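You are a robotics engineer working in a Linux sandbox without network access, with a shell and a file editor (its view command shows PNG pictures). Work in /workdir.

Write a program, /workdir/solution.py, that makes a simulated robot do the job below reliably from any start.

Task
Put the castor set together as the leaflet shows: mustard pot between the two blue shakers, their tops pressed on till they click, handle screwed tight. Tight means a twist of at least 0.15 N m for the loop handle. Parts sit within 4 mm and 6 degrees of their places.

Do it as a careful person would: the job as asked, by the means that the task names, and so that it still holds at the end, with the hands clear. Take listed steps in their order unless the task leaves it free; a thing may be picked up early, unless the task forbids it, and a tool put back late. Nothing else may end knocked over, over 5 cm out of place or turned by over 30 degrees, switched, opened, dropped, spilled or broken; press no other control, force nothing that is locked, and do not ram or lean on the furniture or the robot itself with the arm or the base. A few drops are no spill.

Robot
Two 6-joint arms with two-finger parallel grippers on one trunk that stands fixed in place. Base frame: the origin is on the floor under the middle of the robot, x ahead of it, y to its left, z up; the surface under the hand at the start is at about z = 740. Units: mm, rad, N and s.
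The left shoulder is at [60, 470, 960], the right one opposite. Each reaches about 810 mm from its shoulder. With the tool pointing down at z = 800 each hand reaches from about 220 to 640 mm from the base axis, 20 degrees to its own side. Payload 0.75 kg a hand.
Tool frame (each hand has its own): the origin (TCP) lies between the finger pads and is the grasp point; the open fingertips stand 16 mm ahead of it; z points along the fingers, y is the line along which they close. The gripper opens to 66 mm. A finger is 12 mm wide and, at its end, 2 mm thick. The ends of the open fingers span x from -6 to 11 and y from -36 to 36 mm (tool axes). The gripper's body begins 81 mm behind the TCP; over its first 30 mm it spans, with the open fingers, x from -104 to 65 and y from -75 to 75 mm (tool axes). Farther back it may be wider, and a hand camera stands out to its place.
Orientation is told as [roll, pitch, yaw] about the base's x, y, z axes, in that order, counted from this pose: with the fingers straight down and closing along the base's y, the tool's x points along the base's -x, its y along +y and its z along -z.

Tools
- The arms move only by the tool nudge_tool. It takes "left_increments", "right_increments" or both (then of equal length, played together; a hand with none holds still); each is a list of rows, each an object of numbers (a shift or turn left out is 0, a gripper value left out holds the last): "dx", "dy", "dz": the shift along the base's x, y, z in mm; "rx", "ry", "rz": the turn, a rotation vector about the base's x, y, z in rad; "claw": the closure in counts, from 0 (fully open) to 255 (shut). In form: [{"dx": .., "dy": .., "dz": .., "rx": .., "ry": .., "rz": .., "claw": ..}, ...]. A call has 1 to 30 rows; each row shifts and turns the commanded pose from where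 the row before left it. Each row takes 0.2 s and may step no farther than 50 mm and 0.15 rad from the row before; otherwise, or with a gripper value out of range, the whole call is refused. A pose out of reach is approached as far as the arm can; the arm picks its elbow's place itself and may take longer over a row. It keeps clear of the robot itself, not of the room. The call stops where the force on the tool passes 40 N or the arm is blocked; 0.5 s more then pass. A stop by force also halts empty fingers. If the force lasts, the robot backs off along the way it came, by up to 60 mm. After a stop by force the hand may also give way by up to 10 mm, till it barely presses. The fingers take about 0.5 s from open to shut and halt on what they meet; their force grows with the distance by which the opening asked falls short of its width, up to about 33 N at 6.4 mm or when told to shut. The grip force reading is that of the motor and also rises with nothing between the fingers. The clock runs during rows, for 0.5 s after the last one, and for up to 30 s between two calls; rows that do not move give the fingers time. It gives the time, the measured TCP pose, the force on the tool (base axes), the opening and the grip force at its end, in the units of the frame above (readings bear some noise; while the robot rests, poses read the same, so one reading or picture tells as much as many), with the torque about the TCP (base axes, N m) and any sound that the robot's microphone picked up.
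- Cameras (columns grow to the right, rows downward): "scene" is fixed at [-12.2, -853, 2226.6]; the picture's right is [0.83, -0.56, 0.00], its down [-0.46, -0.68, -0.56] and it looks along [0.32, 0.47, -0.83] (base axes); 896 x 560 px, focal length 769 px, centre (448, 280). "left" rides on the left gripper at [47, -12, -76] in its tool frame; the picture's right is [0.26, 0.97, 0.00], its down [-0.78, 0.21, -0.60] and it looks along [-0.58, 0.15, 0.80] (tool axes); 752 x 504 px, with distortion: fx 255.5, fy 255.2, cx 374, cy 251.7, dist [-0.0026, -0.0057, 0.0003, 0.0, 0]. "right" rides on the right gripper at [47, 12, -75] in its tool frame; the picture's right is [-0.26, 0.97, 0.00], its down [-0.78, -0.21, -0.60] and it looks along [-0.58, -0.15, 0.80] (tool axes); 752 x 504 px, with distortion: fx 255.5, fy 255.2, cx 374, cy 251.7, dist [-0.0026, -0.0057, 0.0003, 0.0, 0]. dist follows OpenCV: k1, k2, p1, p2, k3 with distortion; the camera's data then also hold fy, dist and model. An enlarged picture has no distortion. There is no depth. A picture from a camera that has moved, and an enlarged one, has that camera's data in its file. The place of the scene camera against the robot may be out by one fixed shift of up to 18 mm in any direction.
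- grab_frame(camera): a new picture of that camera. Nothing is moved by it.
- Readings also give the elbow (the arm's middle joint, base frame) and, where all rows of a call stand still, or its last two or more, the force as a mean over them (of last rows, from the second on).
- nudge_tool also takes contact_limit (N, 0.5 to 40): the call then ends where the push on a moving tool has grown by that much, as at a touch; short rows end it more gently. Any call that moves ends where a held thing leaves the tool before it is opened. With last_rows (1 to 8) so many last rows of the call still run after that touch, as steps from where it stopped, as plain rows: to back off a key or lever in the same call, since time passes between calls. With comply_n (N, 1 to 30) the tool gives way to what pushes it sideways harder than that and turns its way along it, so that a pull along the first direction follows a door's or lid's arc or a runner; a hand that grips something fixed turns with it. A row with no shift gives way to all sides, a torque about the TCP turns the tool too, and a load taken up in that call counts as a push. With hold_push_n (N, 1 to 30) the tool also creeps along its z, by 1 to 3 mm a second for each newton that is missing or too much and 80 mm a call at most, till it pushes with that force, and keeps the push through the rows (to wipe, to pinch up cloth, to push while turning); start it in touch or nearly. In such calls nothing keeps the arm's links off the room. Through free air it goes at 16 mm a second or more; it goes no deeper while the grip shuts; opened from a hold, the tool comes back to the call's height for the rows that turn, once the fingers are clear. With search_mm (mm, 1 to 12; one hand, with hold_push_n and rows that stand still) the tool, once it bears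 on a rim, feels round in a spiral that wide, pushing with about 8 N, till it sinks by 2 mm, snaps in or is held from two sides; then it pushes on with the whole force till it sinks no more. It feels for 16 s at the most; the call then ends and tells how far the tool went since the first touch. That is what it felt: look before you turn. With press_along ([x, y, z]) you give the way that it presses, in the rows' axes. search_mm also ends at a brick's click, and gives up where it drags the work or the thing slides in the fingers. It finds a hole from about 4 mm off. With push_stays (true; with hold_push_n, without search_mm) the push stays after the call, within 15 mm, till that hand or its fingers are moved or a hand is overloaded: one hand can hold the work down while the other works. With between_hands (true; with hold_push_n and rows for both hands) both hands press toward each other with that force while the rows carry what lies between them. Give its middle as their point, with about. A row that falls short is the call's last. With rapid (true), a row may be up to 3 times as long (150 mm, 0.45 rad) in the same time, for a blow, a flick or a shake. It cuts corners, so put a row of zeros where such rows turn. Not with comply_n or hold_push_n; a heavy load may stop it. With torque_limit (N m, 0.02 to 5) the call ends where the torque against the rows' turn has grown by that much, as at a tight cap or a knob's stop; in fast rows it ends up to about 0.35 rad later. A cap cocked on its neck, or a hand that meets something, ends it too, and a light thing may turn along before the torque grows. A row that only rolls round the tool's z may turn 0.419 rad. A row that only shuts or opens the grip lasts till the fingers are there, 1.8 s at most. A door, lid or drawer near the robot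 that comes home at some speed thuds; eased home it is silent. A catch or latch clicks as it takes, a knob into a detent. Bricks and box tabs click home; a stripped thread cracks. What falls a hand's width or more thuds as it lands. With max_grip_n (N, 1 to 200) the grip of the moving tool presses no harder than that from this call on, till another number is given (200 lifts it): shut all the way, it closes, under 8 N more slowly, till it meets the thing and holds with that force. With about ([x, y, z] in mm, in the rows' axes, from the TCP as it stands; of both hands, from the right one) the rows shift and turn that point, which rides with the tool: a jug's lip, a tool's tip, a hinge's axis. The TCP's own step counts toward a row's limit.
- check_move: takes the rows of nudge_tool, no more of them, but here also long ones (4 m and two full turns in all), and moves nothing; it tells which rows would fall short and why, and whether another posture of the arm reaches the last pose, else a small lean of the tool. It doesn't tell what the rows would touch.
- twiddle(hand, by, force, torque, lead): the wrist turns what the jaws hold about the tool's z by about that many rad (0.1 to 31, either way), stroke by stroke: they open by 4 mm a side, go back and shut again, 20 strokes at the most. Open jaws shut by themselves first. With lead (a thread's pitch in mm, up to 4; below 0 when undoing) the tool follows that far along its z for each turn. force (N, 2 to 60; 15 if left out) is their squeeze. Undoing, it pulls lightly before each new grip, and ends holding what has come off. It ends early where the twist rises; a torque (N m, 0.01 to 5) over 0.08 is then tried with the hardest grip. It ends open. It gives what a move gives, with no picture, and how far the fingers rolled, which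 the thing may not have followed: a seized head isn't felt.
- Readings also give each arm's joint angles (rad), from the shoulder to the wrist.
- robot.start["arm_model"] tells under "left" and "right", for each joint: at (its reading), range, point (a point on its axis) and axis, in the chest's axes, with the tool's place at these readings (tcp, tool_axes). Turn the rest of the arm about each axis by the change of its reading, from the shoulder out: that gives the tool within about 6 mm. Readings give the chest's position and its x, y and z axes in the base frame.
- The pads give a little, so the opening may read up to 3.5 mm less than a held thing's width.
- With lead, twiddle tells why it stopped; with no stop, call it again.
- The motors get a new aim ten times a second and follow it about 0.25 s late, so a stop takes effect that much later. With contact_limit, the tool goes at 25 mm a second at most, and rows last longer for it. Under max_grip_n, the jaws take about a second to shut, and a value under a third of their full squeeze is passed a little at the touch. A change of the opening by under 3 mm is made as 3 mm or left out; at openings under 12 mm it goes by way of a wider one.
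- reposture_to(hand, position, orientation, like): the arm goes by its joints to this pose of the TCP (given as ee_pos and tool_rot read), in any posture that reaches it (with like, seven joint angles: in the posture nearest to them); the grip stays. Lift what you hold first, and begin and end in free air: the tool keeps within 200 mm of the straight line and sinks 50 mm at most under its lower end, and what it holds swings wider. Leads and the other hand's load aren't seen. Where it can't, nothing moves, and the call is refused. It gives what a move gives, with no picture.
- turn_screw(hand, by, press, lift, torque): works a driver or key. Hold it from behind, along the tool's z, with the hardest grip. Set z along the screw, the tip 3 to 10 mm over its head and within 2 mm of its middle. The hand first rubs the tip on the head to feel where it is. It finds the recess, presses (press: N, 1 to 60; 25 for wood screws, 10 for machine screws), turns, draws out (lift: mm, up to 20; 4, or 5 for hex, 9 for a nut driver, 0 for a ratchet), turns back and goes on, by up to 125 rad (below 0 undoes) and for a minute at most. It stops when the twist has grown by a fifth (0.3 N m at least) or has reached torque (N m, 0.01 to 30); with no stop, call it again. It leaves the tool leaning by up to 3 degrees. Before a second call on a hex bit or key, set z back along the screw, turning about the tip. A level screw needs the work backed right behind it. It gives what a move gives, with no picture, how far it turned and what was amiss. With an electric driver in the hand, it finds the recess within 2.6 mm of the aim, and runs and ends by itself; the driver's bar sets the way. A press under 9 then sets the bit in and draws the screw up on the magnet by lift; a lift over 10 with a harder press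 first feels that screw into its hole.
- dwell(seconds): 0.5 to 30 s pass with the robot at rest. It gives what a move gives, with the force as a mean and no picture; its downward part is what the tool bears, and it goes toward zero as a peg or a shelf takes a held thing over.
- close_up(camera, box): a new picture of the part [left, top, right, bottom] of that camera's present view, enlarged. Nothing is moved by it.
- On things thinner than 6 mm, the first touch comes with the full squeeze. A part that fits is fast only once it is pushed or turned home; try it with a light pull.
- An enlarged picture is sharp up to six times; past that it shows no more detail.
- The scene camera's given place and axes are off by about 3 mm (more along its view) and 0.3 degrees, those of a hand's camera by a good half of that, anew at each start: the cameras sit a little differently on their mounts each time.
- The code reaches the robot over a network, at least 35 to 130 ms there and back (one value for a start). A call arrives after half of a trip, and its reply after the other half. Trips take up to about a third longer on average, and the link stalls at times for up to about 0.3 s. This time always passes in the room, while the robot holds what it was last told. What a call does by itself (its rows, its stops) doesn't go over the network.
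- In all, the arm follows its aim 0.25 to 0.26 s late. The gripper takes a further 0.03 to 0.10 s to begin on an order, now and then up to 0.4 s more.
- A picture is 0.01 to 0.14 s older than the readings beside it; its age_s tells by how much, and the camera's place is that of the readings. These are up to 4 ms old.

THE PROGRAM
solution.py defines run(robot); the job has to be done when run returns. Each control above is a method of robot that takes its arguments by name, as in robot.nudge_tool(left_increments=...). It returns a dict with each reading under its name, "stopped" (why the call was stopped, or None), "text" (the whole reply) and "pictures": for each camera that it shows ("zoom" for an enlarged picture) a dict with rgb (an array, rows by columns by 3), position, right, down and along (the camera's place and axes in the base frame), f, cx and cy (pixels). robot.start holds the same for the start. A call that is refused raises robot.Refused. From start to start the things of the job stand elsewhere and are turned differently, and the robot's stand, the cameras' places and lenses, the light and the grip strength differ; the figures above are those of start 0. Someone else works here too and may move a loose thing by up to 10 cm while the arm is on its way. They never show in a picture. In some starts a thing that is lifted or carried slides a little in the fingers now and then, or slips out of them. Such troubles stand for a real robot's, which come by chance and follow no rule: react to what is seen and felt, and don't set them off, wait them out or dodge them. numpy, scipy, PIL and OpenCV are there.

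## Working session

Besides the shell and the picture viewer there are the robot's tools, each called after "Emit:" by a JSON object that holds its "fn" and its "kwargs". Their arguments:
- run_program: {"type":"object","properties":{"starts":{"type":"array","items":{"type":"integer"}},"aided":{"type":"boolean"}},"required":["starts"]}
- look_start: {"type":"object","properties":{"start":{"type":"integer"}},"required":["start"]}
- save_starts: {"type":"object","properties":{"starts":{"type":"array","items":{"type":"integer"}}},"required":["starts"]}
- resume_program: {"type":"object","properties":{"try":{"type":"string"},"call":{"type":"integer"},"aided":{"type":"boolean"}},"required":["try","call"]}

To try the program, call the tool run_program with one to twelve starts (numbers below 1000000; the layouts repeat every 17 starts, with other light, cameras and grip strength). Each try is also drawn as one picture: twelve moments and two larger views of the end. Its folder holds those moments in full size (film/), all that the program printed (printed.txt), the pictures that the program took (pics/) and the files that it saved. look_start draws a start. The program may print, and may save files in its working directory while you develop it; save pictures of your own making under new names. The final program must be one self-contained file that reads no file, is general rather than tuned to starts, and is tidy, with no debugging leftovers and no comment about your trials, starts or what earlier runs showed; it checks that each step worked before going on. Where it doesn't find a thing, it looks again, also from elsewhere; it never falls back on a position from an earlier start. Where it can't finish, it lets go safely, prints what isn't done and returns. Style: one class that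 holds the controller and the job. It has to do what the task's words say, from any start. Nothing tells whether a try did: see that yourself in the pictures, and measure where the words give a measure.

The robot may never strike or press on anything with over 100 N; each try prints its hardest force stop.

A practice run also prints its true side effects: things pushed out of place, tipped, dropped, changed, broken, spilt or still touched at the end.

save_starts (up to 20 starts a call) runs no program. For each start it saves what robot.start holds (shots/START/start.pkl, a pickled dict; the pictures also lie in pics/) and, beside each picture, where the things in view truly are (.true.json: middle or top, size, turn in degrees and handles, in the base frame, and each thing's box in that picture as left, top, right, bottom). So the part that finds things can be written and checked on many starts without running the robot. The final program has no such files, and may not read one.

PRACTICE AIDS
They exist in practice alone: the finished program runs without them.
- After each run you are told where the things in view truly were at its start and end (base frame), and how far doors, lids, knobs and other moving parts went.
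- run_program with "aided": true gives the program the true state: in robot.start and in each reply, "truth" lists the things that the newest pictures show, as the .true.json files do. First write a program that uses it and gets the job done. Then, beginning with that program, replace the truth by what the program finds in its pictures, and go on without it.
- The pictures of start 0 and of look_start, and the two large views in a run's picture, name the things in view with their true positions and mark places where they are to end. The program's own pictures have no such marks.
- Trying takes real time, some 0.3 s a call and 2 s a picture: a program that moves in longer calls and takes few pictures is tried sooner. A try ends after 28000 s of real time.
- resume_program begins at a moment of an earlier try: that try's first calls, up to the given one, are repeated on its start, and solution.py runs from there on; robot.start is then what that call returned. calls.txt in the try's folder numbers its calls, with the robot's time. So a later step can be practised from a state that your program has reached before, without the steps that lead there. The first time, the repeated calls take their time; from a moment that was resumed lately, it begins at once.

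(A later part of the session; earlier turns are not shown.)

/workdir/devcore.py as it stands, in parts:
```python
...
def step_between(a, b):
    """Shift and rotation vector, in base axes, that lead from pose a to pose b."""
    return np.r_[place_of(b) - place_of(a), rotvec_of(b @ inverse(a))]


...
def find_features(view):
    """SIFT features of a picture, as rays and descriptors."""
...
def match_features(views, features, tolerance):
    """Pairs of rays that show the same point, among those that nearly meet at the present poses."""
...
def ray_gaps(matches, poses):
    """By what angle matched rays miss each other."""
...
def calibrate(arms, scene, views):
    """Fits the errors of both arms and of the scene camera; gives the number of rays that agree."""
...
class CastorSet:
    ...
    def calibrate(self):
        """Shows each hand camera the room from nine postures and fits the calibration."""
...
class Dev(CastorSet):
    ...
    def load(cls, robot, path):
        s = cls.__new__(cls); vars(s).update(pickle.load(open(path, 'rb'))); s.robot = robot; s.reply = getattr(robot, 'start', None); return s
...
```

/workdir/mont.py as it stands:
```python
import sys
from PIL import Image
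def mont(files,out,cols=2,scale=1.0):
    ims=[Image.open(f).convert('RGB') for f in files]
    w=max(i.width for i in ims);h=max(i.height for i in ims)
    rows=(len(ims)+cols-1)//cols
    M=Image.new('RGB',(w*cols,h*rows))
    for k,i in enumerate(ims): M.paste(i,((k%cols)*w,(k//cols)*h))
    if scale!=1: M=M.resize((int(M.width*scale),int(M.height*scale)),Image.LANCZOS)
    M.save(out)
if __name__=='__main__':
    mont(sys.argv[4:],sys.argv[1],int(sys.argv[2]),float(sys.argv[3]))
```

```bash
cd /workdir; cat src/10_head.py src/20_arm.py
```

```text
"""Puts the castor set together in the order of its leaflet.

The program first calibrates both arms and all cameras from pictures of the room. It finds each
part by fitting its known shape to the edges in several pictures, plans a grasp that also suits the
part's seat, measures the part again between the fingers, sets it in by touch and looks whether it
sits right. Units: mm, rad, N.
"""
from itertools import combinations, product
from types import SimpleNamespace as Record

import cv2
import numpy as np
from scipy.ndimage import map_coordinates
from scipy.spatial import cKDTree
from scipy.spatial.transform import Rotation

X, Y, Z = np.eye(3)


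# ---------------------------------------------------------------- poses (4 x 4 matrices)

def unit(v):
    return v / np.maximum(np.linalg.norm(v, axis=-1, keepdims=True), 1e-9)


def shift(v):
    v = np.asarray(v, float)
    pose = np.zeros(v.shape[:-1] + (4, 4)) + np.eye(4)
    pose[..., :3, 3] = v
    return pose


def turn(rotvec, about=(0, 0, 0)):
    rotvec = np.asarray(rotvec, float)
    pose = shift(np.zeros(rotvec.shape))
    matrices = Rotation.from_rotvec(rotvec.reshape(-1, 3)).as_matrix()
    pose[..., :3, :3] = matrices.reshape(rotvec.shape + (3,))
    pose[..., :3, 3] = about - pose[..., :3, :3] @ np.asarray(about, float)
    return pose


def spin(axis, angle):
    return turn(np.multiply.outer(angle, axis))


def inverse(pose):
    return np.linalg.inv(pose)


def carry(pose, points):
    return points @ np.swapaxes(pose[..., :3, :3], -1, -2) + pose[..., None, :3, 3]


def place_of(pose, point=(0, 0, 0)):
    return pose[..., :3, :3] @ np.asarray(point, float) + pose[..., :3, 3]


def rotvec_of(pose):
    return Rotation.from_matrix(pose[:3, :3]).as_rotvec()


def step_between(a, b):
    """Shift and rotation vector, in base axes, that lead from pose a to pose b."""
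    return np.r_[place_of(b) - place_of(a), rotvec_of(b @ inverse(a))]


def stepped(pose, step):
    return shift(step[:3]) @ turn(step[3:], place_of(pose)) @ pose


def arc(a, b):
    """The shortest rotation vector that takes direction a to direction b."""
    axis = np.cross(a, b)
    return unit(axis) * np.arctan2(np.linalg.norm(axis), np.dot(a, b))


def tilt_of(pose):
    return np.arccos(np.clip(pose[..., 2, 2], -1, 1))


def heading(v):
    return np.arctan2(v[..., 1], v[..., 0])


def wrap(angle):
    return (angle + np.pi) % (2 * np.pi) - np.pi


# ---------------------------------------------------------------- the arms

UPPER_ARM, ELBOW_BEND, FOREARM, HAND = 305.85, 0.19595, 300.0, 199.7
JOINT_LOW = np.array([-2.9, -1.6, 0.42, -2.0, 0.16, -2.9])
JOINT_HIGH = np.array([2.9, 1.17, 2.9, 2.0, 2.1, 2.9])
DEAD_BAND = np.array([2.2, 19.0, 8.0, 3.0, 1.5, 3.0]) / 1000  # how far each joint trails its aim
SHOULDER_SAG = 6e-5  # for each mm of reach
TOOL_DOWN = spin(Y, np.pi)
FULL_OPENING = 66.0

# What the calibration finds for an arm, and how large each item may be: six joint offsets, the
# lean and shift of its base, and the shift and turn of its camera on the mount.
ARM_ERRORS = np.array([0.07] * 6 + [0.012] * 2 + [0.5] * 3 + [1.5] * 3 + [0.003] * 3)
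SCENE_ERRORS = np.array([12.0] * 3 + [0.005] * 3)

# Bearing inward, radius and height from the shoulder; then tilt, roll and lean of the tool.
CALIBRATION_POSTURES = [
    (0.15, 330, 90, 0.25, 0.5, 0.0), (0.10, 470, 0, 0.0, -0.3, 0.35), (0.30, 500, -10, 0.0, -1.3, -0.3),
    (0.45, 540, 20, 0.7, -0.5, 0.0), (0.50, 400, 60, 0.1, 0.5, -0.4), (0.65, 520, -10, -0.1, 1.4, 0.0),
    (0.90, 560, 30, 0.2, 0.0, 0.4), (0.95, 620, 0, 0.8, -0.9, 0.2), (0.80, 430, 40, 0.3, -0.9, -0.35)]


def forward(q):
    """The tool's pose, seen from the shoulder, at the joint angles q."""
    q = np.moveaxis(q, -1, 0)
    upper = spin(Z, q[0]) @ spin(Y, q[1] + ELBOW_BEND) @ shift(UPPER_ARM * Z)
    wrist = upper @ spin(Y, q[2] - ELBOW_BEND) @ shift(FOREARM * Z)
    return wrist @ spin(Z, q[3]) @ spin(Y, q[4]) @ spin(Z, q[5]) @ shift(HAND * Z)


def backward(pose):
    """Joint angles for tool poses seen from the shoulder; out of reach the arm is stretched."""
    wrist = place_of(pose, -HAND * Z)
    waist = heading(wrist)
    cosine = ((wrist ** 2).sum(-1) - UPPER_ARM ** 2 - FOREARM ** 2) / (2 * UPPER_ARM * FOREARM)
    elbow = np.arccos(np.clip(cosine, -1, 1))
    shoulder = (np.arctan2(np.hypot(wrist[..., 0], wrist[..., 1]), wrist[..., 2])
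                - np.arctan2(FOREARM * np.sin(elbow), UPPER_ARM + FOREARM * np.cos(elbow)))
    rest = spin(Y, -shoulder - elbow) @ spin(Z, -waist) @ pose
    return np.stack([waist, shoulder - ELBOW_BEND, elbow + ELBOW_BEND, heading(rest[..., :3, 2]),
                     tilt_of(rest), np.arctan2(rest[..., 2, 1], -rest[..., 2, 0])], -1)


def read_pose(reply, hand):
    pose = shift(reply[hand + "_ee_pos"])
    pose[:3, :3] = Rotation.from_euler("xyz", reply[hand + "_tool_rot"]).as_matrix()
    return pose @ TOOL_DOWN


def camera_pose(data):
    pose = shift(data["position"])
    axes = np.column_stack([data["right"], data["down"], data["along"]])
    pose[:3, :3] = Rotation.from_matrix(axes).as_matrix()
    return pose


def new_arm(hand, start):
    """An arm's state: its calibration, its joints as read and as aimed, and what it holds."""
    shoulder = np.add(start["arm_model"][hand]["point"][1], start["chest position"])
    tool = read_pose(start, hand)
    q = backward(shift(-shoulder) @ tool)
    arm = Record(hand=hand, side=np.sign(shoulder[1]), shoulder=shoulder, q=q,
                 aim=aim_for(q, 0), slack=np.zeros(6), opening=FULL_OPENING, held=None,
                 parked=False, given_mount=inverse(tool) @ camera_pose(start["pictures"][hand]))
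    set_errors(arm, np.zeros(len(ARM_ERRORS)))
    return arm


def set_errors(arm, errors):
    arm.offsets = errors[:6]
    arm.base = shift(arm.shoulder + errors[8:11]) @ turn([*errors[6:8], 0])
    arm.mount = stepped(arm.given_mount, errors[11:17])


def tool_pose(arm, q=None):
    """Where the tool truly is at the joint readings q."""
    return arm.base @ forward((arm.q if q is None else q) + arm.offsets)


def joints_for(arm, pose):
    return backward(inverse(arm.base) @ pose) - arm.offsets


def joint_margin(arm, pose):
    """How far the nearest joint stays from its limit; below zero the pose is out of reach."""
    q = joints_for(arm, pose)
    return np.minimum(q - JOINT_LOW, JOINT_HIGH - q).min(-1)


def radial_pose(arm, position, tilt=0.0, roll=0.0, lean=0.0):
    """The tool at a position, tilted outward from the shoulder, leant aside and rolled."""
    outward = heading(np.subtract(position, arm.shoulder))
    return (shift(position) @ spin(Z, outward) @ spin(Y, -tilt) @ spin(X, lean) @ spin(Z, roll)
            @ TOOL_DOWN)


def aim_for(q, slack):
    """The joint command at which the joints come to rest at q, arriving from the side of slack."""
    reach = np.hypot(*place_of(forward(q))[:2])
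    return q + slack * DEAD_BAND - [0, SHOULDER_SAG * reach, 0, 0, 0, 0]


def eased(count):
    """Shares of a way for a number of rows, with a soft start and end."""
    share = np.arange(1, count + 1) / count
    return share - 0.8 * np.sin(2 * np.pi * share) / (2 * np.pi)
```

```bash
cd /workdir; cat src/30_calib.py src/60_motion.py src/dev_base.py build.sh exp.py
```

```text
# ---------------------------------------------------------------- pictures and calibration

def project(view, points):
    """Pixel positions and depths of points."""
    local = (points - place_of(view.pose)) @ view.pose[:3, :3]
    depth = local[..., 2]
    return local[..., :2] / np.maximum(depth, 1.0)[..., None] * view.f + view.centre, depth


def rays_of(view, pixels):
    """Directions, in the camera's axes, in which pixels look."""
    plane = (pixels - view.centre) / view.f
    return unit(np.concatenate([plane, np.ones(plane.shape[:-1] + (1,))], -1))


def find_features(view):
    """SIFT features of a picture, as rays and descriptors."""
    grey = cv2.cvtColor(view.rgb, cv2.COLOR_RGB2GRAY)
    clear = cv2.erode(view.clear, np.ones((21, 21), np.uint8))
    sift = cv2.SIFT_create(1800, contrastThreshold=0.012, enable_precise_upscale=True)
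    points, descriptors = sift.detectAndCompute(grey, clear)
    pixels = np.array([point.pt for point in points])
    return rays_of(view, pixels), np.sqrt(descriptors / descriptors.sum(1, keepdims=True))


def match_features(views, features, tolerance):
    """Pairs of rays that show the same point, among those that nearly meet at the present poses."""
    matches = []
    for a, b in combinations(range(len(views)), 2):
        (rays_a, words_a), (rays_b, words_b) = features[a], features[b]
        baseline = place_of(views[b].pose) - place_of(views[a].pose)
        normals = unit(np.cross(baseline, rays_a @ views[a].pose[:3, :3].T))
        gap = normals.astype("f4") @ (rays_b @ views[b].pose[:3, :3].T).astype("f4").T
        likeness = (words_a @ words_b.T) * (np.abs(gap) < tolerance)
        i, j = np.arange(len(rays_a)), likeness.argmax(1)
        best, mutual = likeness[i, j], likeness.argmax(0)[j] == i
        likeness[i, j] = 0
        good = mutual & (best > 0.92) & (1 - best < 0.45 * (1 - likeness.max(1)))
        if good.sum() >= 10:
            matches.append((a, b, rays_a[good], rays_b[j[good]]))
    return matches


def ray_gaps(matches, poses):
    """By what angle matched rays miss each other."""
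    gaps = []
    for a, b, rays_a, rays_b in matches:
        baseline = unit(place_of(poses[b]) - place_of(poses[a]))
        u, v = rays_a @ poses[a][:3, :3].T, rays_b @ poses[b][:3, :3].T
        spread = 2 - (u @ baseline) ** 2 - (v @ baseline) ** 2
        gaps.append(np.cross(u, v) @ baseline / np.sqrt(spread + 1e-3))
    return np.concatenate(gaps)


def adjust(errors, sizes, matches, poses_of, scales):
    """Robust Gauss-Newton steps on the calibration. Also gives the gaps that are left."""
    for scale in scales:
        gaps = ray_gaps(matches, poses_of(errors))
        slopes = np.column_stack([(ray_gaps(matches, poses_of(errors + 0.01 * probe)) - gaps) / 0.01
                                  for probe in np.diag(sizes)])
        weighted = slopes.T / (1 + (gaps / scale) ** 2) ** 2 / (2 * scale) ** 2
        normal = weighted @ slopes + np.eye(len(sizes))
        errors = errors - sizes * np.linalg.solve(normal, weighted @ gaps + errors / sizes)
    return errors, np.abs(gaps)


def calibrate(arms, scene, views):
    """Fits the errors of both arms and of the scene camera; gives the number of rays that agree."""
    def poses_of(errors):
        for arm, own in zip(arms.values(), errors[:-6].reshape(2, -1)):
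            set_errors(arm, own)
        scene.pose = stepped(scene.given, errors[-6:])
        for view in views:
            arm = arms.get(view.camera)
            view.pose = tool_pose(arm, view.q) @ arm.mount if arm else scene.pose
        return [view.pose for view in views]

    sizes = np.r_[ARM_ERRORS, ARM_ERRORS, SCENE_ERRORS]
    errors = np.zeros(len(sizes))
    features = [find_features(view) for view in views]
    for tolerance, scales in ((0.2, np.geomspace(0.1, 0.003, 10)), (0.012, [0.003] + [0.0015] * 4)):
        poses_of(errors)
        matches = match_features(views, features, tolerance)
        errors, gaps = adjust(errors, sizes, matches, poses_of, scales)
    poses_of(errors)
    return int((gaps < 0.002).sum())


class CastorSet:
    """The controller of the two arms, and the job."""

    def __init__(self, robot):
        self.robot = robot
        self.arms = {hand: new_arm(hand, robot.start) for hand in ("left", "right")}
        scene = robot.start["pictures"]["scene"]
        self.scene = Record(camera="scene", given=camera_pose(scene), pose=camera_pose(scene))
        self.lenses = {name: Record(f=data["f"], centre=np.array([data["cx"], data["cy"]]),
                                    size=np.array(data["rgb"].shape[1::-1]))
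                       for name, data in robot.start["pictures"].items()}
        self.reply = robot.start

    # ------------------------------------------------------------ moving

    def call(self, name, **arguments):
        """Calls a control and takes over its readings."""
        reply = getattr(self.robot, name)(**arguments)
        for hand, arm in self.arms.items():
            if hand + "_ee_pos" in reply:
                arm.q = backward(shift(-arm.shoulder) @ read_pose(reply, hand))
                arm.opening = reply[hand + "_width"]
                self.reply = reply
        return reply

    def drive(self, arm, path, gain=1.0, pushing=False, **options):
        """Runs through joint readings, leading each joint by what friction holds it back."""
        steps, here, driven = [], arm.q, np.zeros(6, bool)
        for q in path:
            moving = np.abs(q - here) > 0.001
            arm.slack = np.where(moving, np.sign(q - here), arm.slack)
            here, driven = np.where(moving, q, here), driven | moving
            aim = np.where(moving, aim_for(here, arm.slack), arm.aim)
            step = step_between(forward(arm.aim), forward(arm.aim + gain * (aim - arm.aim)))
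            count = int(max(np.linalg.norm(step[:3]) / 49, np.linalg.norm(step[3:]) / 0.148)) + 1
            steps += [step / count] * count
            arm.aim = arm.aim + gain * (aim - arm.aim)
        rows = [dict(zip(("dx", "dy", "dz", "rx", "ry", "rz"), step.tolist())) for step in steps]
        arm.parked = False
        for first in range(0, len(rows), 30):
            reply = self.call("nudge_tool", **{arm.hand + "_increments": rows[first:first + 30]},
                              **options)
            if reply["stopped"]:
                arm.slack = np.zeros(6)
                arm.aim = aim_for(arm.q, arm.slack)
                return reply
        if not pushing:
            arm.aim = np.where(driven, aim_for(arm.q, arm.slack), arm.aim)
        return reply

    def swing(self, arm, pose, pace=1.0):
        """Goes to a pose through free air, by the joints."""
        goal = joints_for(arm, pose)
        poses = tool_pose(arm, np.linspace(arm.q, goal, 9))
        length = sum(np.abs([np.linalg.norm(part) for part in np.split(step_between(a, b), 2)])
                     for a, b in zip(poses, poses[1:]))
        count = int(max(length / [32, 0.1]) / pace) + 2
        return self.drive(arm, [arm.q + share * (goal - arm.q) for share in eased(count)])

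    def slide(self, arm, pose, stride=10.0, **options):
        """Goes to a pose along a straight line."""
        start = tool_pose(arm)
        step = step_between(start, pose)
        count = int(max(np.linalg.norm(step[:3]) / stride, np.linalg.norm(step[3:]) / 0.06)) + 1
        path = [joints_for(arm, stepped(start, share * step)) for share in eased(count)]
        return self.drive(arm, path, **options)

    def settle(self, arm, pose, point=(0, 0, 0), tolerance=0.6, tries=7):
        """Brings a point of the tool exactly to its place, using as few joints as will do."""
        def miss(q):
            now = tool_pose(arm, q)
            offset = place_of(pose, point) - place_of(now, point)
            return np.r_[offset * [1, 1, 0.35], rotvec_of(pose @ inverse(now)) * [35, 35, 15]]

        for attempt in range(tries):
            error = miss(arm.q)
            if np.linalg.norm(error) < tolerance:
                break
            slopes = np.column_stack([(error - miss(arm.q + 0.001 * e)) / 0.001 for e in np.eye(6)])
            options = []
            for used in np.array(list(product([0, 1], repeat=6))[1:]):
                change = np.linalg.lstsq(slopes * used, error, rcond=0.01)[0]
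                scatter = slopes * used * (0.0007 + 0.1 * DEAD_BAND)
                options.append((((error - slopes @ change) ** 2).sum() + (scatter ** 2).sum(), change))
            change = min(options, key=lambda option: option[0])[1]
            change = np.where(np.abs(change) > 0.0003, change + np.sign(change) * 0.0007, 0)
            self.drive(arm, [arm.q + change], gain=1.0 if attempt < 2 else 0.8)
        return np.linalg.norm(miss(arm.q))

    def set_jaws(self, arm, opening, force=200):
        """Opens the fingers to a width, or with none shuts them with a force."""
        claw = int(np.clip(round(255 * (1 - opening / FULL_OPENING)), 0, 255))
        return self.call("nudge_tool", **{arm.hand + "_increments": [{"claw": claw}, {"dz": 0.0}]},
                         max_grip_n=force)

    def park(self, arm):
        if not arm.parked:
            self.swing(arm, radial_pose(arm, arm.shoulder + [240, 40 * arm.side, 60]))
            arm.parked = True

    # ------------------------------------------------------------ taking pictures

    def picture(self, camera, box=None):
        """A picture of a camera, or of a part of its view, with the camera's true pose."""
        size = self.lenses[camera].size
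        box = [0, 0, *size] if box is None else box
        data = self.call("close_up", camera=camera, box=[int(v) for v in box])["pictures"]["zoom"]
        view = Record(camera=camera, rgb=np.ascontiguousarray(data["rgb"]), f=data["f"], q=None,
                      centre=np.array([data["cx"], data["cy"]]) - 0.5, pose=self.scene.pose)
        if camera in self.arms:
            arm = self.arms[camera]
            view.q = backward(shift(-arm.shoulder) @ camera_pose(data) @ inverse(arm.given_mount))
            view.pose = tool_pose(arm, view.q) @ arm.mount
        view.clear = self.clear_pixels(view)
        return view

    def calibrate(self):
        """Shows each hand camera the room from nine postures and fits the calibration."""
        for arm in self.arms.values():
            self.park(arm)
        views = [self.picture("scene")]
        for arm in self.arms.values():
            for inward, radius, height, tilt, roll, lean in CALIBRATION_POSTURES:
                bearing = -arm.side * inward
                position = arm.shoulder + [radius * np.cos(bearing), radius * np.sin(bearing), height]
                self.swing(arm, radial_pose(arm, position, tilt, arm.side * roll, arm.side * lean), 1.3)
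                views.append(self.picture(arm.hand))
            self.park(arm)
        self.agreeing = calibrate(self.arms, self.scene, views)
        return views

import pickle, os, sys, time
np.set_printoptions(precision=2, suppress=True, linewidth=200)
class Dev(CastorSet):
    ncall = 0
    def call(self, name, **a):
        r = CastorSet.call(self, name, **a); self.ncall += 1
        if 'truth' in r: self.truth = r['truth']
        with open('calls.log', 'a') as f:
            h = 'left' if 'left_increments' in a or a.get('hand') == 'left' else 'right'
            o = {k: (len(v) if k.endswith('increments') else v) for k, v in a.items()}
            extra = [l for l in r.get('text', '').split('\n') if not l.startswith(('left_', 'right_', 'chest', 'time')) and 'joints allow' not in l and 'times; it' not in l]
            print(self.ncall, name, o, *([r['time'], place_of(tool_pose(self.arms[h])), 'F', r[h+'_contact_force'], 'T', r[h+'_ft_torque'], 'w', r[h+'_width'], r[h+'_finger_force']] if h+'_ee_pos' in r else []), r.get('stopped') or '', *extra, file=f)
        return r
    def picture(self, camera, box=None):
        v = CastorSet.picture(self, camera, box); v.n = self.ncall
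        v.tools = {h: tool_pose(a) for h, a in self.arms.items()}; v.openings = {h: a.opening for h, a in self.arms.items()}
        os.makedirs('views', exist_ok=True)
        pickle.dump(Record(**{k: x for k, x in vars(v).items() if k not in ('clear', 'edges')}), open(f'views/{v.n:04d}.pkl', 'wb'))
        return v
    def save(self, name):
        d = {k: v for k, v in vars(self).items() if k not in ('robot', 'reply')}
        pickle.dump(d, open(f'state_{name}.pkl', 'wb')); print('checkpoint', name, 'call', self.ncall)
    @classmethod
    def load(cls, robot, path):
        s = cls.__new__(cls); vars(s).update(pickle.load(open(path, 'rb'))); s.robot = robot; s.reply = getattr(robot, 'start', None); return s
    def find_truth(self, name): return [t for t in self.truth if name in t['name']]
#!/bin/bash
cd /workdir
cat src/[1-8]*.py > core.py
if [ "$1" = final ]; then cat core.py src/9*.py > solution.py; else cat core.py src/dev_base.py ${1:-exp.py} > solution.py; fi
cat core.py src/dev_base.py > devcore.py
python3 -c "import ast;ast.parse(open('/workdir/solution.py').read())"
def clear_pixels(self, view):
    m=np.full(view.rgb.shape[:2],255,np.uint8)
    if view.camera!='scene':
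        for q in [[(0,310),(300,205),(310,240),(275,470),(260,504),(0,504)],[(455,160),(752,160),(752,504),(630,504),(570,410)]]:
            q=np.array(q,np.int32)
            if view.camera=='left': q[:,0]=751-q[:,0]
            cv2.fillPoly(m,[q],0)
    return m
CastorSet.clear_pixels=clear_pixels
def shot(d,arm,target,size):
    L=d.lenses[arm.hand]; v=Record(pose=tool_pose(arm)@arm.mount,f=L.f,centre=L.centre)
    uv,z=project(v,np.array(target,float)); h=max(42,L.f*size/z/2); w=h*1.492
    return d.picture(arm.hand,[max(0,uv[0]-w),max(0,uv[1]-h),min(752,uv[0]+w),min(504,uv[1]+h)])
def run(robot):
    d=Dev(robot); d.truth=robot.start['truth']; T=list(d.truth)
    views=d.calibrate(); print(d.agreeing,[np.degrees(a.offsets) for a in d.arms.values()]); d.save('cal')
    pickle.dump(T,open('truth.pkl','wb'))
    for t in T:
        if 'board' in t['name'] or 'leaflet' in t['name']: continue
        c=np.array(t['centre']); arm=d.arms['left' if c[1]>100 else 'right']
        for a in d.arms.values():
            if a is not arm: d.park(a)
        size=max(t['size'])*1.25
        for tilt,back,z in((0.0,40,905),(0.75,60,905)):
            for k in range(30):
                u=unit((c-arm.shoulder)*[1,1,0]); p=c-u*(back+k*10); p[2]=z
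                P=radial_pose(arm,p,tilt)
                if joint_margin(arm,P)>0 and p[0]<600: break
            d.swing(arm,P); e=d.settle(arm,P,tries=3); v=shot(d,arm,c,size); print(t['name'],v.n,round(e,2))
    for a in d.arms.values(): d.park(a)
    d.save('end')
```

```bash
cd /workdir; cat t_cal.py; cat sfm.py | head -80; ls runs/007_start2 runs/007_start2/views; head -50 runs/007_start2/calls.log | cut -c1-220
```

```text
from core import *
import pickle,sys,time
np.set_printoptions(precision=2,suppress=True,linewidth=200)
run=sys.argv[1]
V,obs,P,e=pickle.load(open(run+'/sfm.pkl','rb')); start=pickle.load(open(run+'/log.pkl','rb'))[0][2]
def fmask(c):
    m=np.full((504,752),255,np.uint8)
    for q in [[(0,310),(300,205),(310,240),(275,470),(260,504),(0,504)],[(455,160),(752,160),(752,504),(630,504),(570,410)]]:
        q=np.array(q,np.int32)
        if c=='left': q[:,0]=751-q[:,0]
        cv2.fillPoly(m,[q],0)
    return m
for seed in range(3):
    arms={h:new_arm(h,start) for h in('left','right')}; scene=Record(given=camera_pose(V[0]['p']))
    views=[]
    for v in V:
        p=v['p']; rgb=cv2.imread(v['file'])[...,::-1].copy(); c=v['cam']; q=None
        if c!='scene':
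            K=np.array([[p['f'],0,p['cx']-.5],[0,p['fy'],p['cy']-.5],[0,0,1]]); K2=K.copy(); K2[1,1]=p['f']; rgb=cv2.undistort(rgb,K,p['dist'],None,K2)
            q=backward(shift(-arms[c].shoulder)@camera_pose(p)@inverse(arms[c].given_mount))
        views.append(Record(camera=c,rgb=rgb,f=p['f'],centre=np.array([p['cx'],p['cy']])-.5,q=q,clear=fmask(c) if q is not None else np.full(rgb.shape[:2],255,np.uint8)))
    rng=np.random.default_rng(seed); sub=[0]+list(1+rng.choice(40,9,replace=False))+list(41+rng.choice(20,9,replace=False))
    t=time.time(); n=calibrate(arms,scene,[views[i] for i in sub]); t=time.time()-t
    ok=[i for i in range(1,61) if V[i]['n']>80]
    T=np.array([tool_pose(arms[views[i].camera],views[i].q)@arms[views[i].camera].mount for i in ok])
    G=Rotation.from_matrix([a[:3,:3]@V[i]['R'].T for a,i in zip(T,ok)]).mean().as_matrix()
    a=np.array([G@V[i]['t'] for i in ok]); a-=a.mean(0); b=T[:,:3,3]-T[:,:3,3].mean(0); k=(a*b).sum()/(a*a).sum()
    print(n,round(t),'s rms',(a*k-b).std(0),np.degrees([Rotation.from_matrix(G@V[i]['R']@x[:3,:3].T).as_rotvec() for x,i in zip(T,ok)]).std(0),'gauge',np.degrees(Rotation.from_matrix(G).as_rotvec()),round(k,4),*[(np.degrees(x.offsets),x.mount[:3,3]) for x in arms.values()])
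import sys,glob,json,pickle,cv2,numpy as np
from kin import *
from scipy.optimize import least_squares
from scipy.sparse import lil_matrix
import scipy.sparse as sp, scipy.sparse.linalg as spl
run=sys.argv[1]
L=pickle.load(open(run+'/log.pkl','rb'))
views=[]; files=[f for f in sorted(glob.glob(run+'/pics/*.png')) if '/000_' not in f]
for i,(name,k,r) in enumerate(L):
    if 'right_ee_pos' in r: last=r
    if name=='grab_frame':
        c=k['camera']; p=r['pictures'][c]
        views.append(dict(cam=c,i=i,p=p,read=last,img=cv2.imread(files[len(views)]),file=files[len(views)]))
def fmask(c):
    m=np.full((504,752),255,np.uint8)
    P=[[(0,310),(300,205),(310,240),(275,470),(260,504),(0,504)],[(455,160),(752,160),(752,504),(630,504),(570,410)]]
    for q in P:
        q=np.array(q,np.int32)
        if c=='left': q[:,0]=751-q[:,0]
        cv2.fillPoly(m,[q],0)
    return cv2.erode(m,np.ones((15,15),np.uint8))
sift=cv2.SIFT_create(3000,contrastThreshold=0.012)
for v in views:
    g=cv2.cvtColor(v['img'],cv2.COLOR_BGR2GRAY)
    kp,de=sift.detectAndCompute(g,None if v['cam']=='scene' else fmask(v['cam']))
    p=v['p']; K=np.array([[p['f'],0,p['cx']],[0,p.get('fy',p['f']),p['cy']],[0,0,1]])
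    uv=np.array([k.pt for k in kp])+0.5-0.25
    v['x']=cv2.undistortPoints(uv[:,None],K,np.array(p.get('dist',np.zeros(5)),float))[:,0]
    v['de']=np.sqrt(de/de.sum(1,keepdims=True)); v['R']=np.array([p['right'],p['down'],p['along']]).T; v['t']=np.array(p['position'],float)
    v['R']=Rot.from_matrix(v['R']).as_matrix(); v['R0']=v['R'].copy(); v['t0']=v['t'].copy()
def rays(v): 
    d=np.c_[v['x'],np.ones(len(v['x']))]@v['R'].T; return d/np.linalg.norm(d,axis=1,keepdims=True)
def match(tol,ransac):
    M=[]
    for a in range(len(views)):
        for b in range(a):
            A,B=views[a],views[b]
            S=A['de']@B['de'].T; da,db=rays(A),rays(B); t=B['t']-A['t']; t/=np.linalg.norm(t)
            n=np.cross(t,da); n/=np.linalg.norm(n,axis=1,keepdims=True)
            S[np.abs(n@db.T)>tol]=0
            j=S.argmax(1); s1=S[np.arange(len(j)),j]; mutual=S.argmax(0)[j]==np.arange(len(j)); S[np.arange(len(j)),j]=0; s2=S.max(1)
            ok=mutual&(np.sqrt(2-2*s1+1e-6)<0.7*np.sqrt(2-2*s2+1e-6))&(s1>0.92)
            i=np.nonzero(ok)[0]; j=j[ok]
            if len(i)<15: continue
            if ransac:
                E,m=cv2.findEssentialMat(A['x'][i],B['x'][j],np.eye(3),cv2.RANSAC,0.999,1.0/255)
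                if m is None or m.sum()<15: continue
                i,j=i[m.ravel()>0],j[m.ravel()>0]
            M.append((a,b,i,j))
    return M
def tracks(M):
    off=np.cumsum([0]+[len(v['x']) for v in views])
    I=np.concatenate([off[a]+i for a,b,i,j in M]);J=np.concatenate([off[b]+j for a,b,i,j in M])
    n,lab=sp.csgraph.connected_components(sp.coo_matrix((np.ones(len(I)),(I,J)),(off[-1],)*2),directed=False)
    vi=np.searchsorted(off,np.arange(off[-1]),'right')-1; X=np.concatenate([v['x'] for v in views])
    order=np.argsort(lab); cuts=np.nonzero(np.diff(lab[order]))[0]+1
    obs=[];P=[]; D=np.concatenate([rays(v) for v in views])
    for g in np.split(order,cuts):
        if len(g)<3 or len(set(vi[g]))<len(g): continue
        d=D[g]; T=np.array([views[k]['t'] for k in vi[g]]); Q=np.eye(3)-d[:,:,None]*d[:,None,:]
        x=np.linalg.solve(Q.sum(0)+1e-9*np.eye(3),np.einsum('nij,nj->i',Q,T))
        if (((x-T)*d).sum(1)<80).any() or np.linalg.norm(x-T[0])>6000: x=T[0]+d[0]*2500
        for k in g: obs.append((vi[k],len(P),*X[k]))
        P.append(x)
    return np.array(obs),np.array(P)
def skew(v):
    S=np.zeros(v.shape[:-1]+(3,3)); S[...,0,1]=-v[...,2];S[...,0,2]=v[...,1];S[...,1,0]=v[...,2];S[...,1,2]=-v[...,0];S[...,2,0]=-v[...,1];S[...,2,1]=v[...,0]; return S
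def ba(obs,P,scales):
    c=obs[:,0].astype(int);k=obs[:,1].astype(int);n=len(views)
    for sc in scales:
        R=np.array([v['R'] for v in views]);T=np.array([v['t'] for v in views])
        d=P[k]-T[c]; y=np.einsum('nji,nj->ni',R[c],d); z=np.maximum(y[:,2],20); r=(y[:,:2]/z[:,None]-obs[:,2:])*255
        Jp=np.zeros((len(c),2,3));Jp[:,0,0]=Jp[:,1,1]=255/z;Jp[:,:,2]=-255*y[:,:2]/z[:,None]**2
        JX=Jp@R[c].transpose(0,2,1); Jw=JX@skew(d)
        e=np.linalg.norm(r,axis=1); w=1/np.sqrt(1+(e/sc)**2)*(y[:,2]>20)
        vals=np.concatenate([-JX,Jw,JX],2)*w[:,None,None]
        cols=np.concatenate([6*c[:,None]+np.arange(6),6*n+3*k[:,None]+np.arange(3)],1)
        J=sp.csr_matrix((vals.ravel(),(np.repeat(np.arange(2*len(c)),9),np.repeat(cols,2,0).ravel())),(2*len(c),6*n+3*len(P)))
        H=(J.T@J).tocsc(); g=J.T@(r*w[:,None]).ravel()
        pw=np.tile([1/30.**2]*3+[1/0.2**2]*3,n); pr=np.concatenate([np.r_[v['t']-v['t0'],Rot.from_matrix(v['R']@v['R0'].T).as_rotvec()] for v in views])
runs/007_start2:
calls.log
calls.txt
film
film.png
pics
printed.txt
solution.py
state_cal.pkl
state_end.pkl
truth.pkl
views

runs/007_start2/views:
0003.pkl
0005.pkl
0007.pkl
0009.pkl
0011.pkl
0013.pkl
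0015.pkl
0017.pkl
0019.pkl
0021.pkl
0024.pkl
0026.pkl
0028.pkl
0030.pkl
0032.pkl
0034.pkl
0036.pkl
0038.pkl
0040.pkl
0046.pkl
0051.pkl
0057.pkl
0062.pkl
0068.pkl
0073.pkl
0078.pkl
0083.pkl
0086.pkl
0091.pkl
0096.pkl
0099.pkl
0104.pkl
0109.pkl
0113.pkl
0118.pkl
0123.pkl
0128.pkl
0133.pkl
0138.pkl
0143.pkl
0146.pkl
0151.pkl
0156.pkl
0162.pkl
0167.pkl
1 nudge_tool {'left_increments': 20} 4.7 [ 298.3  508.3 1017.8] F [10.6, 0.2, 5.0] T [-0.09, 0.2, 0.01] w 66.0 0.0 
2 nudge_tool {'right_increments': 12} 7.7 [ 300.7 -507.8 1018.3] F [11.5, -1.6, 1.7] T [0.01, -0.35, -0.02] w 66.0 0.1 
3 close_up {'camera': 'scene', 'box': [0, 0, 896, 560]} 
4 nudge_tool {'left_increments': 5} 9.4 [ 385.5  423.5 1046.4] F [-10.3, 2.4, -5.1] T [-0.02, 0.37, 0.03] w 66.0 0.0 
5 close_up {'camera': 'left', 'box': [0, 0, 752, 504]} 
6 nudge_tool {'left_increments': 10} 12.1 [528.4 422.2 962. ] F [-18.2, 5.3, -4.3] T [-0.2, -0.29, -0.08] w 66.0 0.1 
7 close_up {'camera': 'left', 'box': [0, 0, 752, 504]} 
8 nudge_tool {'left_increments': 16} 16.1 [539.2 322.3 950.3] F [-21.2, 3.0, -4.7] T [0.08, -0.31, 0.15] w 66.0 0.1 
9 close_up {'camera': 'left', 'box': [0, 0, 752, 504]} 
10 nudge_tool {'left_increments': 12} 19.2 [544.3 236.2 982.5] F [16.6, -6.8, 0.3] T [0.19, 0.31, -0.05] w 66.0 0.0 
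11 close_up {'camera': 'left', 'box': [0, 0, 752, 504]} 
12 nudge_tool {'left_increments': 15} 23.0 [ 412.9  277.9 1019.7] F [4.9, -2.6, -4.3] T [0.08, -0.27, 0.06] w 66.0 0.0 
13 close_up {'camera': 'left', 'box': [0, 0, 752, 504]} 
14 nudge_tool {'left_increments': 12} 26.2 [473.8 155.1 948. ] F [-19.7, 15.7, -6.0] T [-0.28, -0.2, -0.05] w 66.0 0.1 
15 close_up {'camera': 'left', 'box': [0, 0, 752, 504]} 
16 nudge_tool {'left_increments': 20} 30.9 [407.3  32.6 988.6] F [10.3, -15.8, 1.3] T [-0.09, 0.11, 0.01] w 66.0 0.0 
17 close_up {'camera': 'left', 'box': [0, 0, 752, 504]} 
18 nudge_tool {'left_increments': 12} 34.1 [421.4 -34.4 962.4] F [10.1, -19.4, -0.7] T [0.22, 0.19, 0.26] w 66.0 0.1 
19 close_up {'camera': 'left', 'box': [0, 0, 752, 504]} 
20 nudge_tool {'left_increments': 10} 36.8 [359.8 161.  999.4] F [11.3, -10.4, 1.0] T [-0.05, -0.31, 0.15] w 66.0 0.1 
21 close_up {'camera': 'left', 'box': [0, 0, 752, 504]} 
22 nudge_tool {'left_increments': 26} 42.7 [ 298.8  508.3 1018.5] F [11.9, 0.6, 3.1] T [-0.05, -0.38, -0.03] w 66.0 0.1 
23 nudge_tool {'right_increments': 5} 44.4 [ 384.8 -420.8 1048. ] F [-10.0, -2.6, -4.0] T [-0.02, 0.33, 0.05] w 66.0 0.1 
24 close_up {'camera': 'right', 'box': [0, 0, 752, 504]} 
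25 nudge_tool {'right_increments': 10} 47.1 [ 528.5 -423.5  962.5] F [-15.5, -4.6, -3.8] T [0.16, -0.3, 0.01] w 66.0 0.0 
26 close_up {'camera': 'right', 'box': [0, 0, 752, 504]} 
27 nudge_tool {'right_increments': 16} 51.0 [ 537.5 -322.4  950.6] F [-13.0, -2.9, 0.0] T [-0.14, 0.27, 0.08] w 66.0 0.2 
28 close_up {'camera': 'right', 'box': [0, 0, 752, 504]} 
29 nudge_tool {'right_increments': 12} 54.2 [ 545.6 -236.6  979.7] F [14.3, 6.3, -0.7] T [-0.1, 0.34, -0.02] w 66.0 0.1 
30 close_up {'camera': 'right', 'box': [0, 0, 752, 504]} 
31 nudge_tool {'right_increments': 15} 57.9 [ 413.3 -276.8 1018.9] F [1.4, 1.2, -8.4] T [-0.01, -0.33, -0.09] w 66.0 0.1 
32 close_up {'camera': 'right', 'box': [0, 0, 752, 504]} 
33 nudge_tool {'right_increments': 12} 61.0 [ 473.8 -155.5  951.8] F [-17.9, -14.9, -4.8] T [0.25, -0.2, 0.03] w 66.0 0.0 
34 close_up {'camera': 'right', 'box': [0, 0, 752, 504]} 
35 nudge_tool {'right_increments': 20} 65.7 [407.4 -32.2 985.4] F [11.9, 20.3, 1.6] T [-0.2, 0.24, -0.14] w 66.0 0.1 
36 close_up {'camera': 'right', 'box': [0, 0, 752, 504]} 
37 nudge_tool {'right_increments': 12} 69.0 [421.   34.  962.9] F [10.3, 17.4, -2.1] T [-0.24, 0.17, -0.18] w 66.0 0.2 
38 close_up {'camera': 'right', 'box': [0, 0, 752, 504]} 
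39 nudge_tool {'right_increments': 10} 71.8 [ 359.3 -161.1  999.8] F [11.4, 8.7, -0.2] T [0.05, -0.27, -0.14] w 66.0 0.1 
40 close_up {'camera': 'right', 'box': [0, 0, 752, 504]} 
41 nudge_tool {'right_increments': 26} 77.7 [ 298.9 -507.7 1019.1] F [11.4, -0.6, 1.9] T [-0.04, -0.3, 0.05] w 66.0 0.0 
42 nudge_tool {'right_increments': 22} 90.8 [443.04 -62.49 907.96] F [-17.6, -18.1, -2.5] T [0.06, -0.1, 0.05] w 66.0 0.0 
43 nudge_tool {'right_increments': 1} 91.6 [441.66 -62.   902.39] F [4.3, 3.8, 5.0] T [-0.2, 0.26, -0.05] w 66.0 0.1 
44 nudge_tool {'right_increments': 1} 92.4 [441.57 -59.4  905.57] F [-15.8, -17.5, -3.8] T [0.17, -0.26, 0.05] w 66.0 0.1 
45 nudge_tool {'right_increments': 1} 93.2 [441.47 -60.11 906.78] F [-9.7, -12.4, 0.0] T [0.25, -0.12, -0.04] w 66.0 0.0 
46 close_up {'camera': 'right', 'box': [190, 64, 581, 325]} 
47 nudge_tool {'right_increments': 10} 96.2 [426.85 -77.21 903.67] F [10.5, 10.7, -3.6] T [-0.23, 0.22, -0.03] w 66.0 0.0 
48 nudge_tool {'right_increments': 1} 97.0 [428.61 -77.03 904.95] F [8.2, 7.9, -3.6] T [-0.17, 0.3, -0.06] w 66.0 0.0 
49 nudge_tool {'right_increments': 1} 97.8 [428.66 -75.96 906.22] F [9.9, 10.7, -4.4] T [-0.29, 0.22, 0.01] w 66.0 0.0 
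50 nudge_tool {'right_increments': 1} 98.8 [428.03 -75.74 906.02] F [9.4, 9.8, -5.2] T [0.14, -0.11, -0.02] w 66.0 0.0 
```

```bash
cd /workdir; cat > t1.py <<'E'
from devcore import *
import glob
V=[pickle.load(open(f,'rb')) for f in sorted(glob.glob('runs/007_start2/views/*.pkl'))][:19]
for v in V[:5]: print(v.camera,v.rgb.shape,v.f,v.centre)
ims=[cv2.resize(v.rgb,(376,252),interpolation=cv2.INTER_AREA) for v in V]+[np.zeros((252,376,3),np.uint8)]
cv2.imwrite('v/a.png',np.vstack([np.hstack(ims[i:i+5]) for i in range(0,20,5)])[...,::-1])
E
python3 t1.py
```

```text
scene (560, 896, 3) 688.6 [447.5 279.5]
left (503, 752, 3) 230.7 [372.5 251.4]
left (503, 752, 3) 230.7 [372.5 251.4]
left (503, 752, 3) 230.7 [372.5 251.4]
left (503, 752, 3) 230.7 [372.5 251.4]
```

View /workdir/v/a.png

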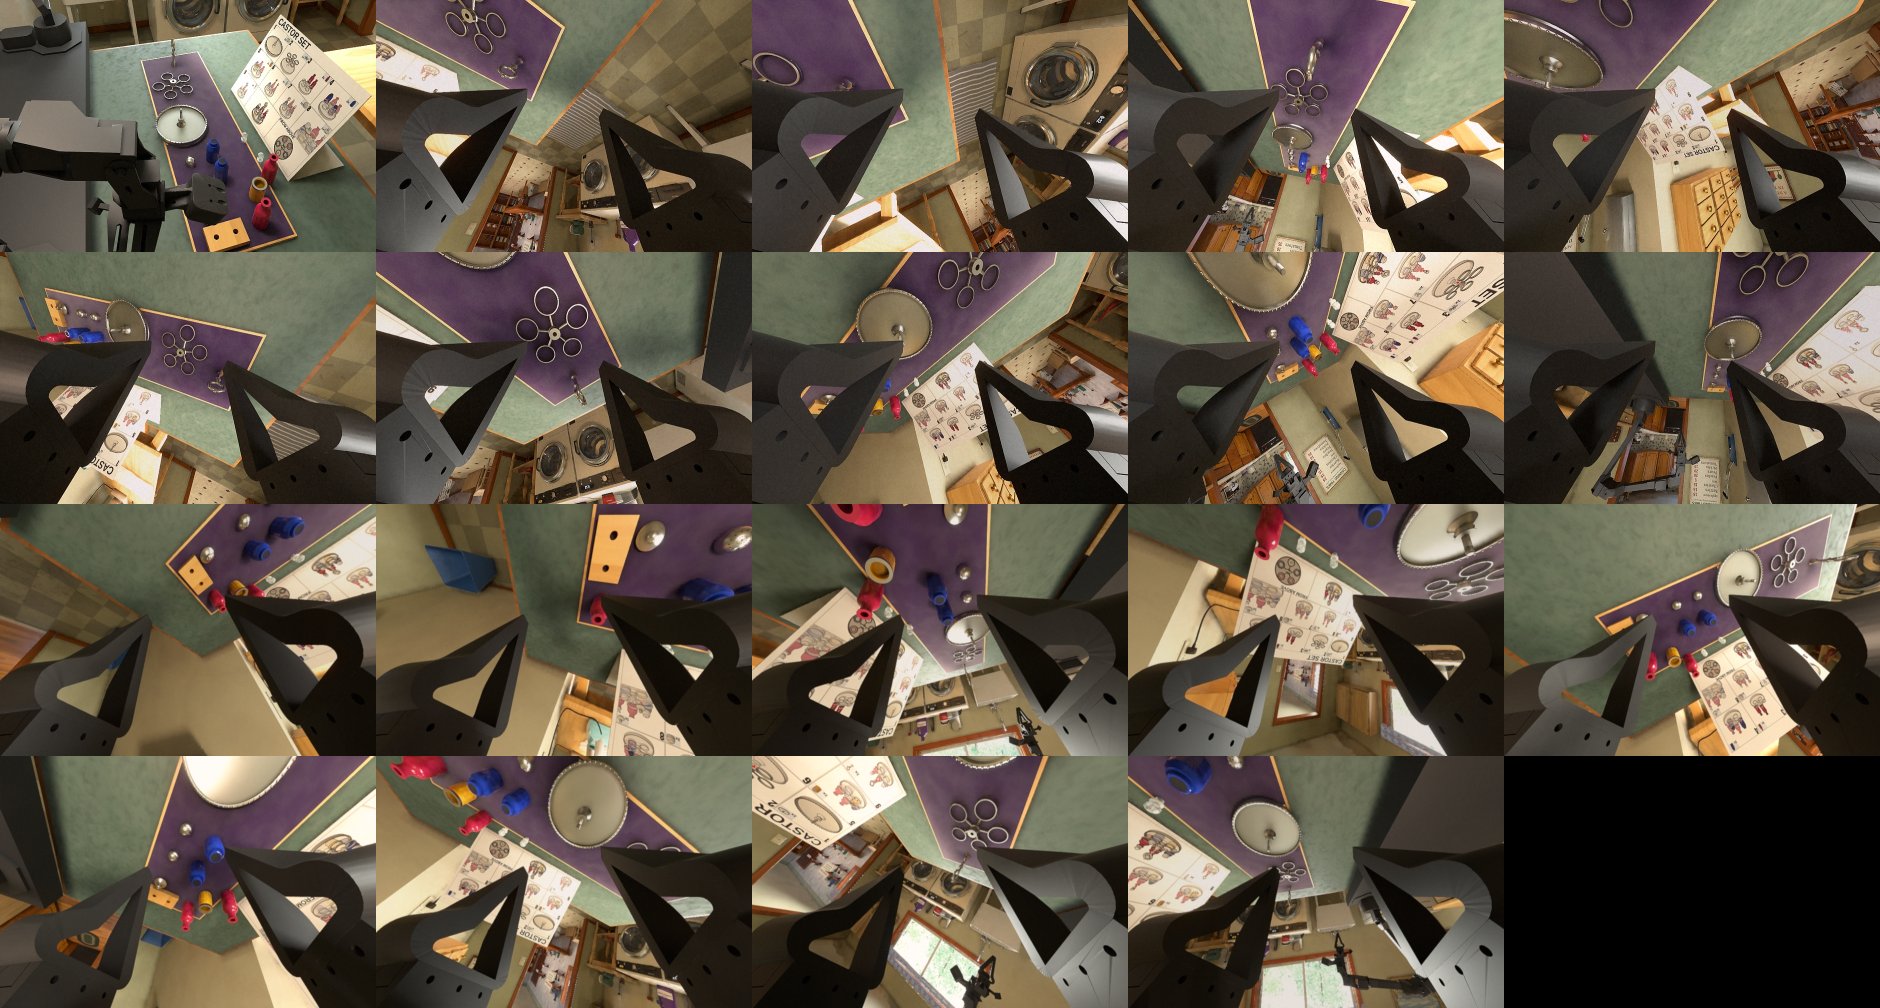

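```bash
cd /workdir; cat > t1.py <<'E'
from devcore import *
import glob,time
V=[pickle.load(open(f,'rb')) for f in sorted(glob.glob('runs/007_start2/views/*.pkl'))][:19]
st=pickle.load(open('runs/007_start2/state_cal.pkl','rb'))
arms,scene=st['arms'],st['scene']
for v in V: print(v.camera,v.f,v.centre) if v.n in(5,24) else 0
for cam in('left','right'):
    S=np.array([cv2.cvtColor(v.rgb,cv2.COLOR_RGB2GRAY) for v in V if v.camera==cam]).astype(float)
    cv2.imwrite(f'v/{cam}.png',np.clip(S.max(0)*1.5,0,255))
def clear(view):
    m=np.full(view.rgb.shape[:2],255,np.uint8)
    if view.camera!='scene':
        for q in [[(0,310),(300,205),(310,240),(275,470),(260,504),(0,504)],[(455,160),(752,160),(752,504),(630,504),(570,410)]]:
            q=np.array(q,np.int32)
            if view.camera=='left': q[:,0]=751-q[:,0]
            cv2.fillPoly(m,[q],0)
    return m
for v in V: v.clear=clear(v)
F=[find_features(v) for v in V]; print([len(f[0]) for f in F])
n=calibrate(arms,scene,V); print(n,[np.degrees(a.offsets) for a in arms.values()],[a.mount[:3,3] for a in arms.values()],step_between(scene.given,scene.pose))
for tol in (0.2,0.012):
    M=match_features(V,F,tol)
    for m in M:
        g=np.abs(ray_gaps([m],[v.pose for v in V]))
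        if len(g)>25: print((m[0],m[1],len(g),int((g<.002).sum()),round(float(np.median(g))*1000,1)),end=' ')
    print()
E
python3 t1.py; python3 mont.py v/a.png 2 1 v/left.png v/right.png
```

```text
left 230.7 [372.5 251.4]
right 230.7 [372.5 251.4]
[1506, 1080, 1115, 792, 1153, 885, 697, 896, 1057, 773, 628, 717, 1067, 1340, 1138, 489, 1301, 1500, 1173]
1864 [array([-0.35,  0.12, -0.12,  0.85,  1.06,  2.74]), array([ 0.08, -0.44,  0.31, -0.39,  0.92,  3.66])] [array([ 46.55, -14.2 , -76.58]), array([ 47.15,  12.84, -74.19])] [-11.33  -2.15  -5.7   -0.    -0.     0.  ]
(0, 4, 26, 20, 0.9) (0, 7, 70, 61, 0.3) (0, 8, 32, 27, 0.4) (0, 13, 65, 59, 0.4) (0, 14, 97, 89, 0.3) (0, 16, 28, 21, 0.6) (1, 2, 30, 19, 1.4) (2, 5, 26, 22, 0.6) (7, 8, 55, 41, 0.8) (7, 13, 45, 39, 1.1) (7, 14, 53, 48, 0.4) (7, 16, 39, 32, 1.0) (8, 9, 39, 27, 1.0) (8, 13, 32, 30, 0.7) (8, 14, 36, 32, 0.5) (11, 13, 50, 48, 0.3) (11, 14, 36, 32, 0.4) (12, 17, 33, 27, 0.5) (12, 18, 27, 17, 1.6) (13, 14, 122, 109, 0.5) (13, 16, 106, 91, 0.6) (14, 16, 59, 44, 0.6) (14, 18, 31, 15, 2.6) (16, 17, 36, 30, 1.1) (17, 18, 61, 38, 1.1) 
(0, 4, 32, 28, 0.8) (0, 7, 73, 69, 0.3) (0, 8, 40, 40, 0.4) (0, 13, 92, 85, 0.4) (0, 14, 111, 108, 0.3) (0, 16, 37, 36, 0.5) (1, 2, 35, 26, 1.1) (2, 5, 34, 30, 0.6) (4, 5, 31, 24, 0.9) (4, 7, 33, 28, 1.0) (7, 8, 70, 57, 0.8) (7, 13, 58, 51, 0.9) (7, 14, 62, 56, 0.4) (7, 16, 51, 39, 1.0) (8, 9, 47, 33, 1.0) (8, 13, 45, 42, 0.7) (8, 14, 46, 40, 0.6) (11, 13, 54, 51, 0.3) (11, 14, 40, 39, 0.4) (12, 17, 45, 36, 0.7) (12, 18, 36, 22, 1.3) (13, 14, 149, 131, 0.6) (13, 16, 134, 114, 0.6) (14, 16, 53, 50, 0.4) (14, 18, 44, 26, 1.7) (16, 17, 50, 43, 1.1) (16, 18, 33, 21, 1.4) (17, 18, 81, 62, 0.7) [ WARN:0@0.308] global loadsave.cpp:1063 imwrite_ Unsupported depth image for selected encoder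 is fallbacked to CV_8U.
```

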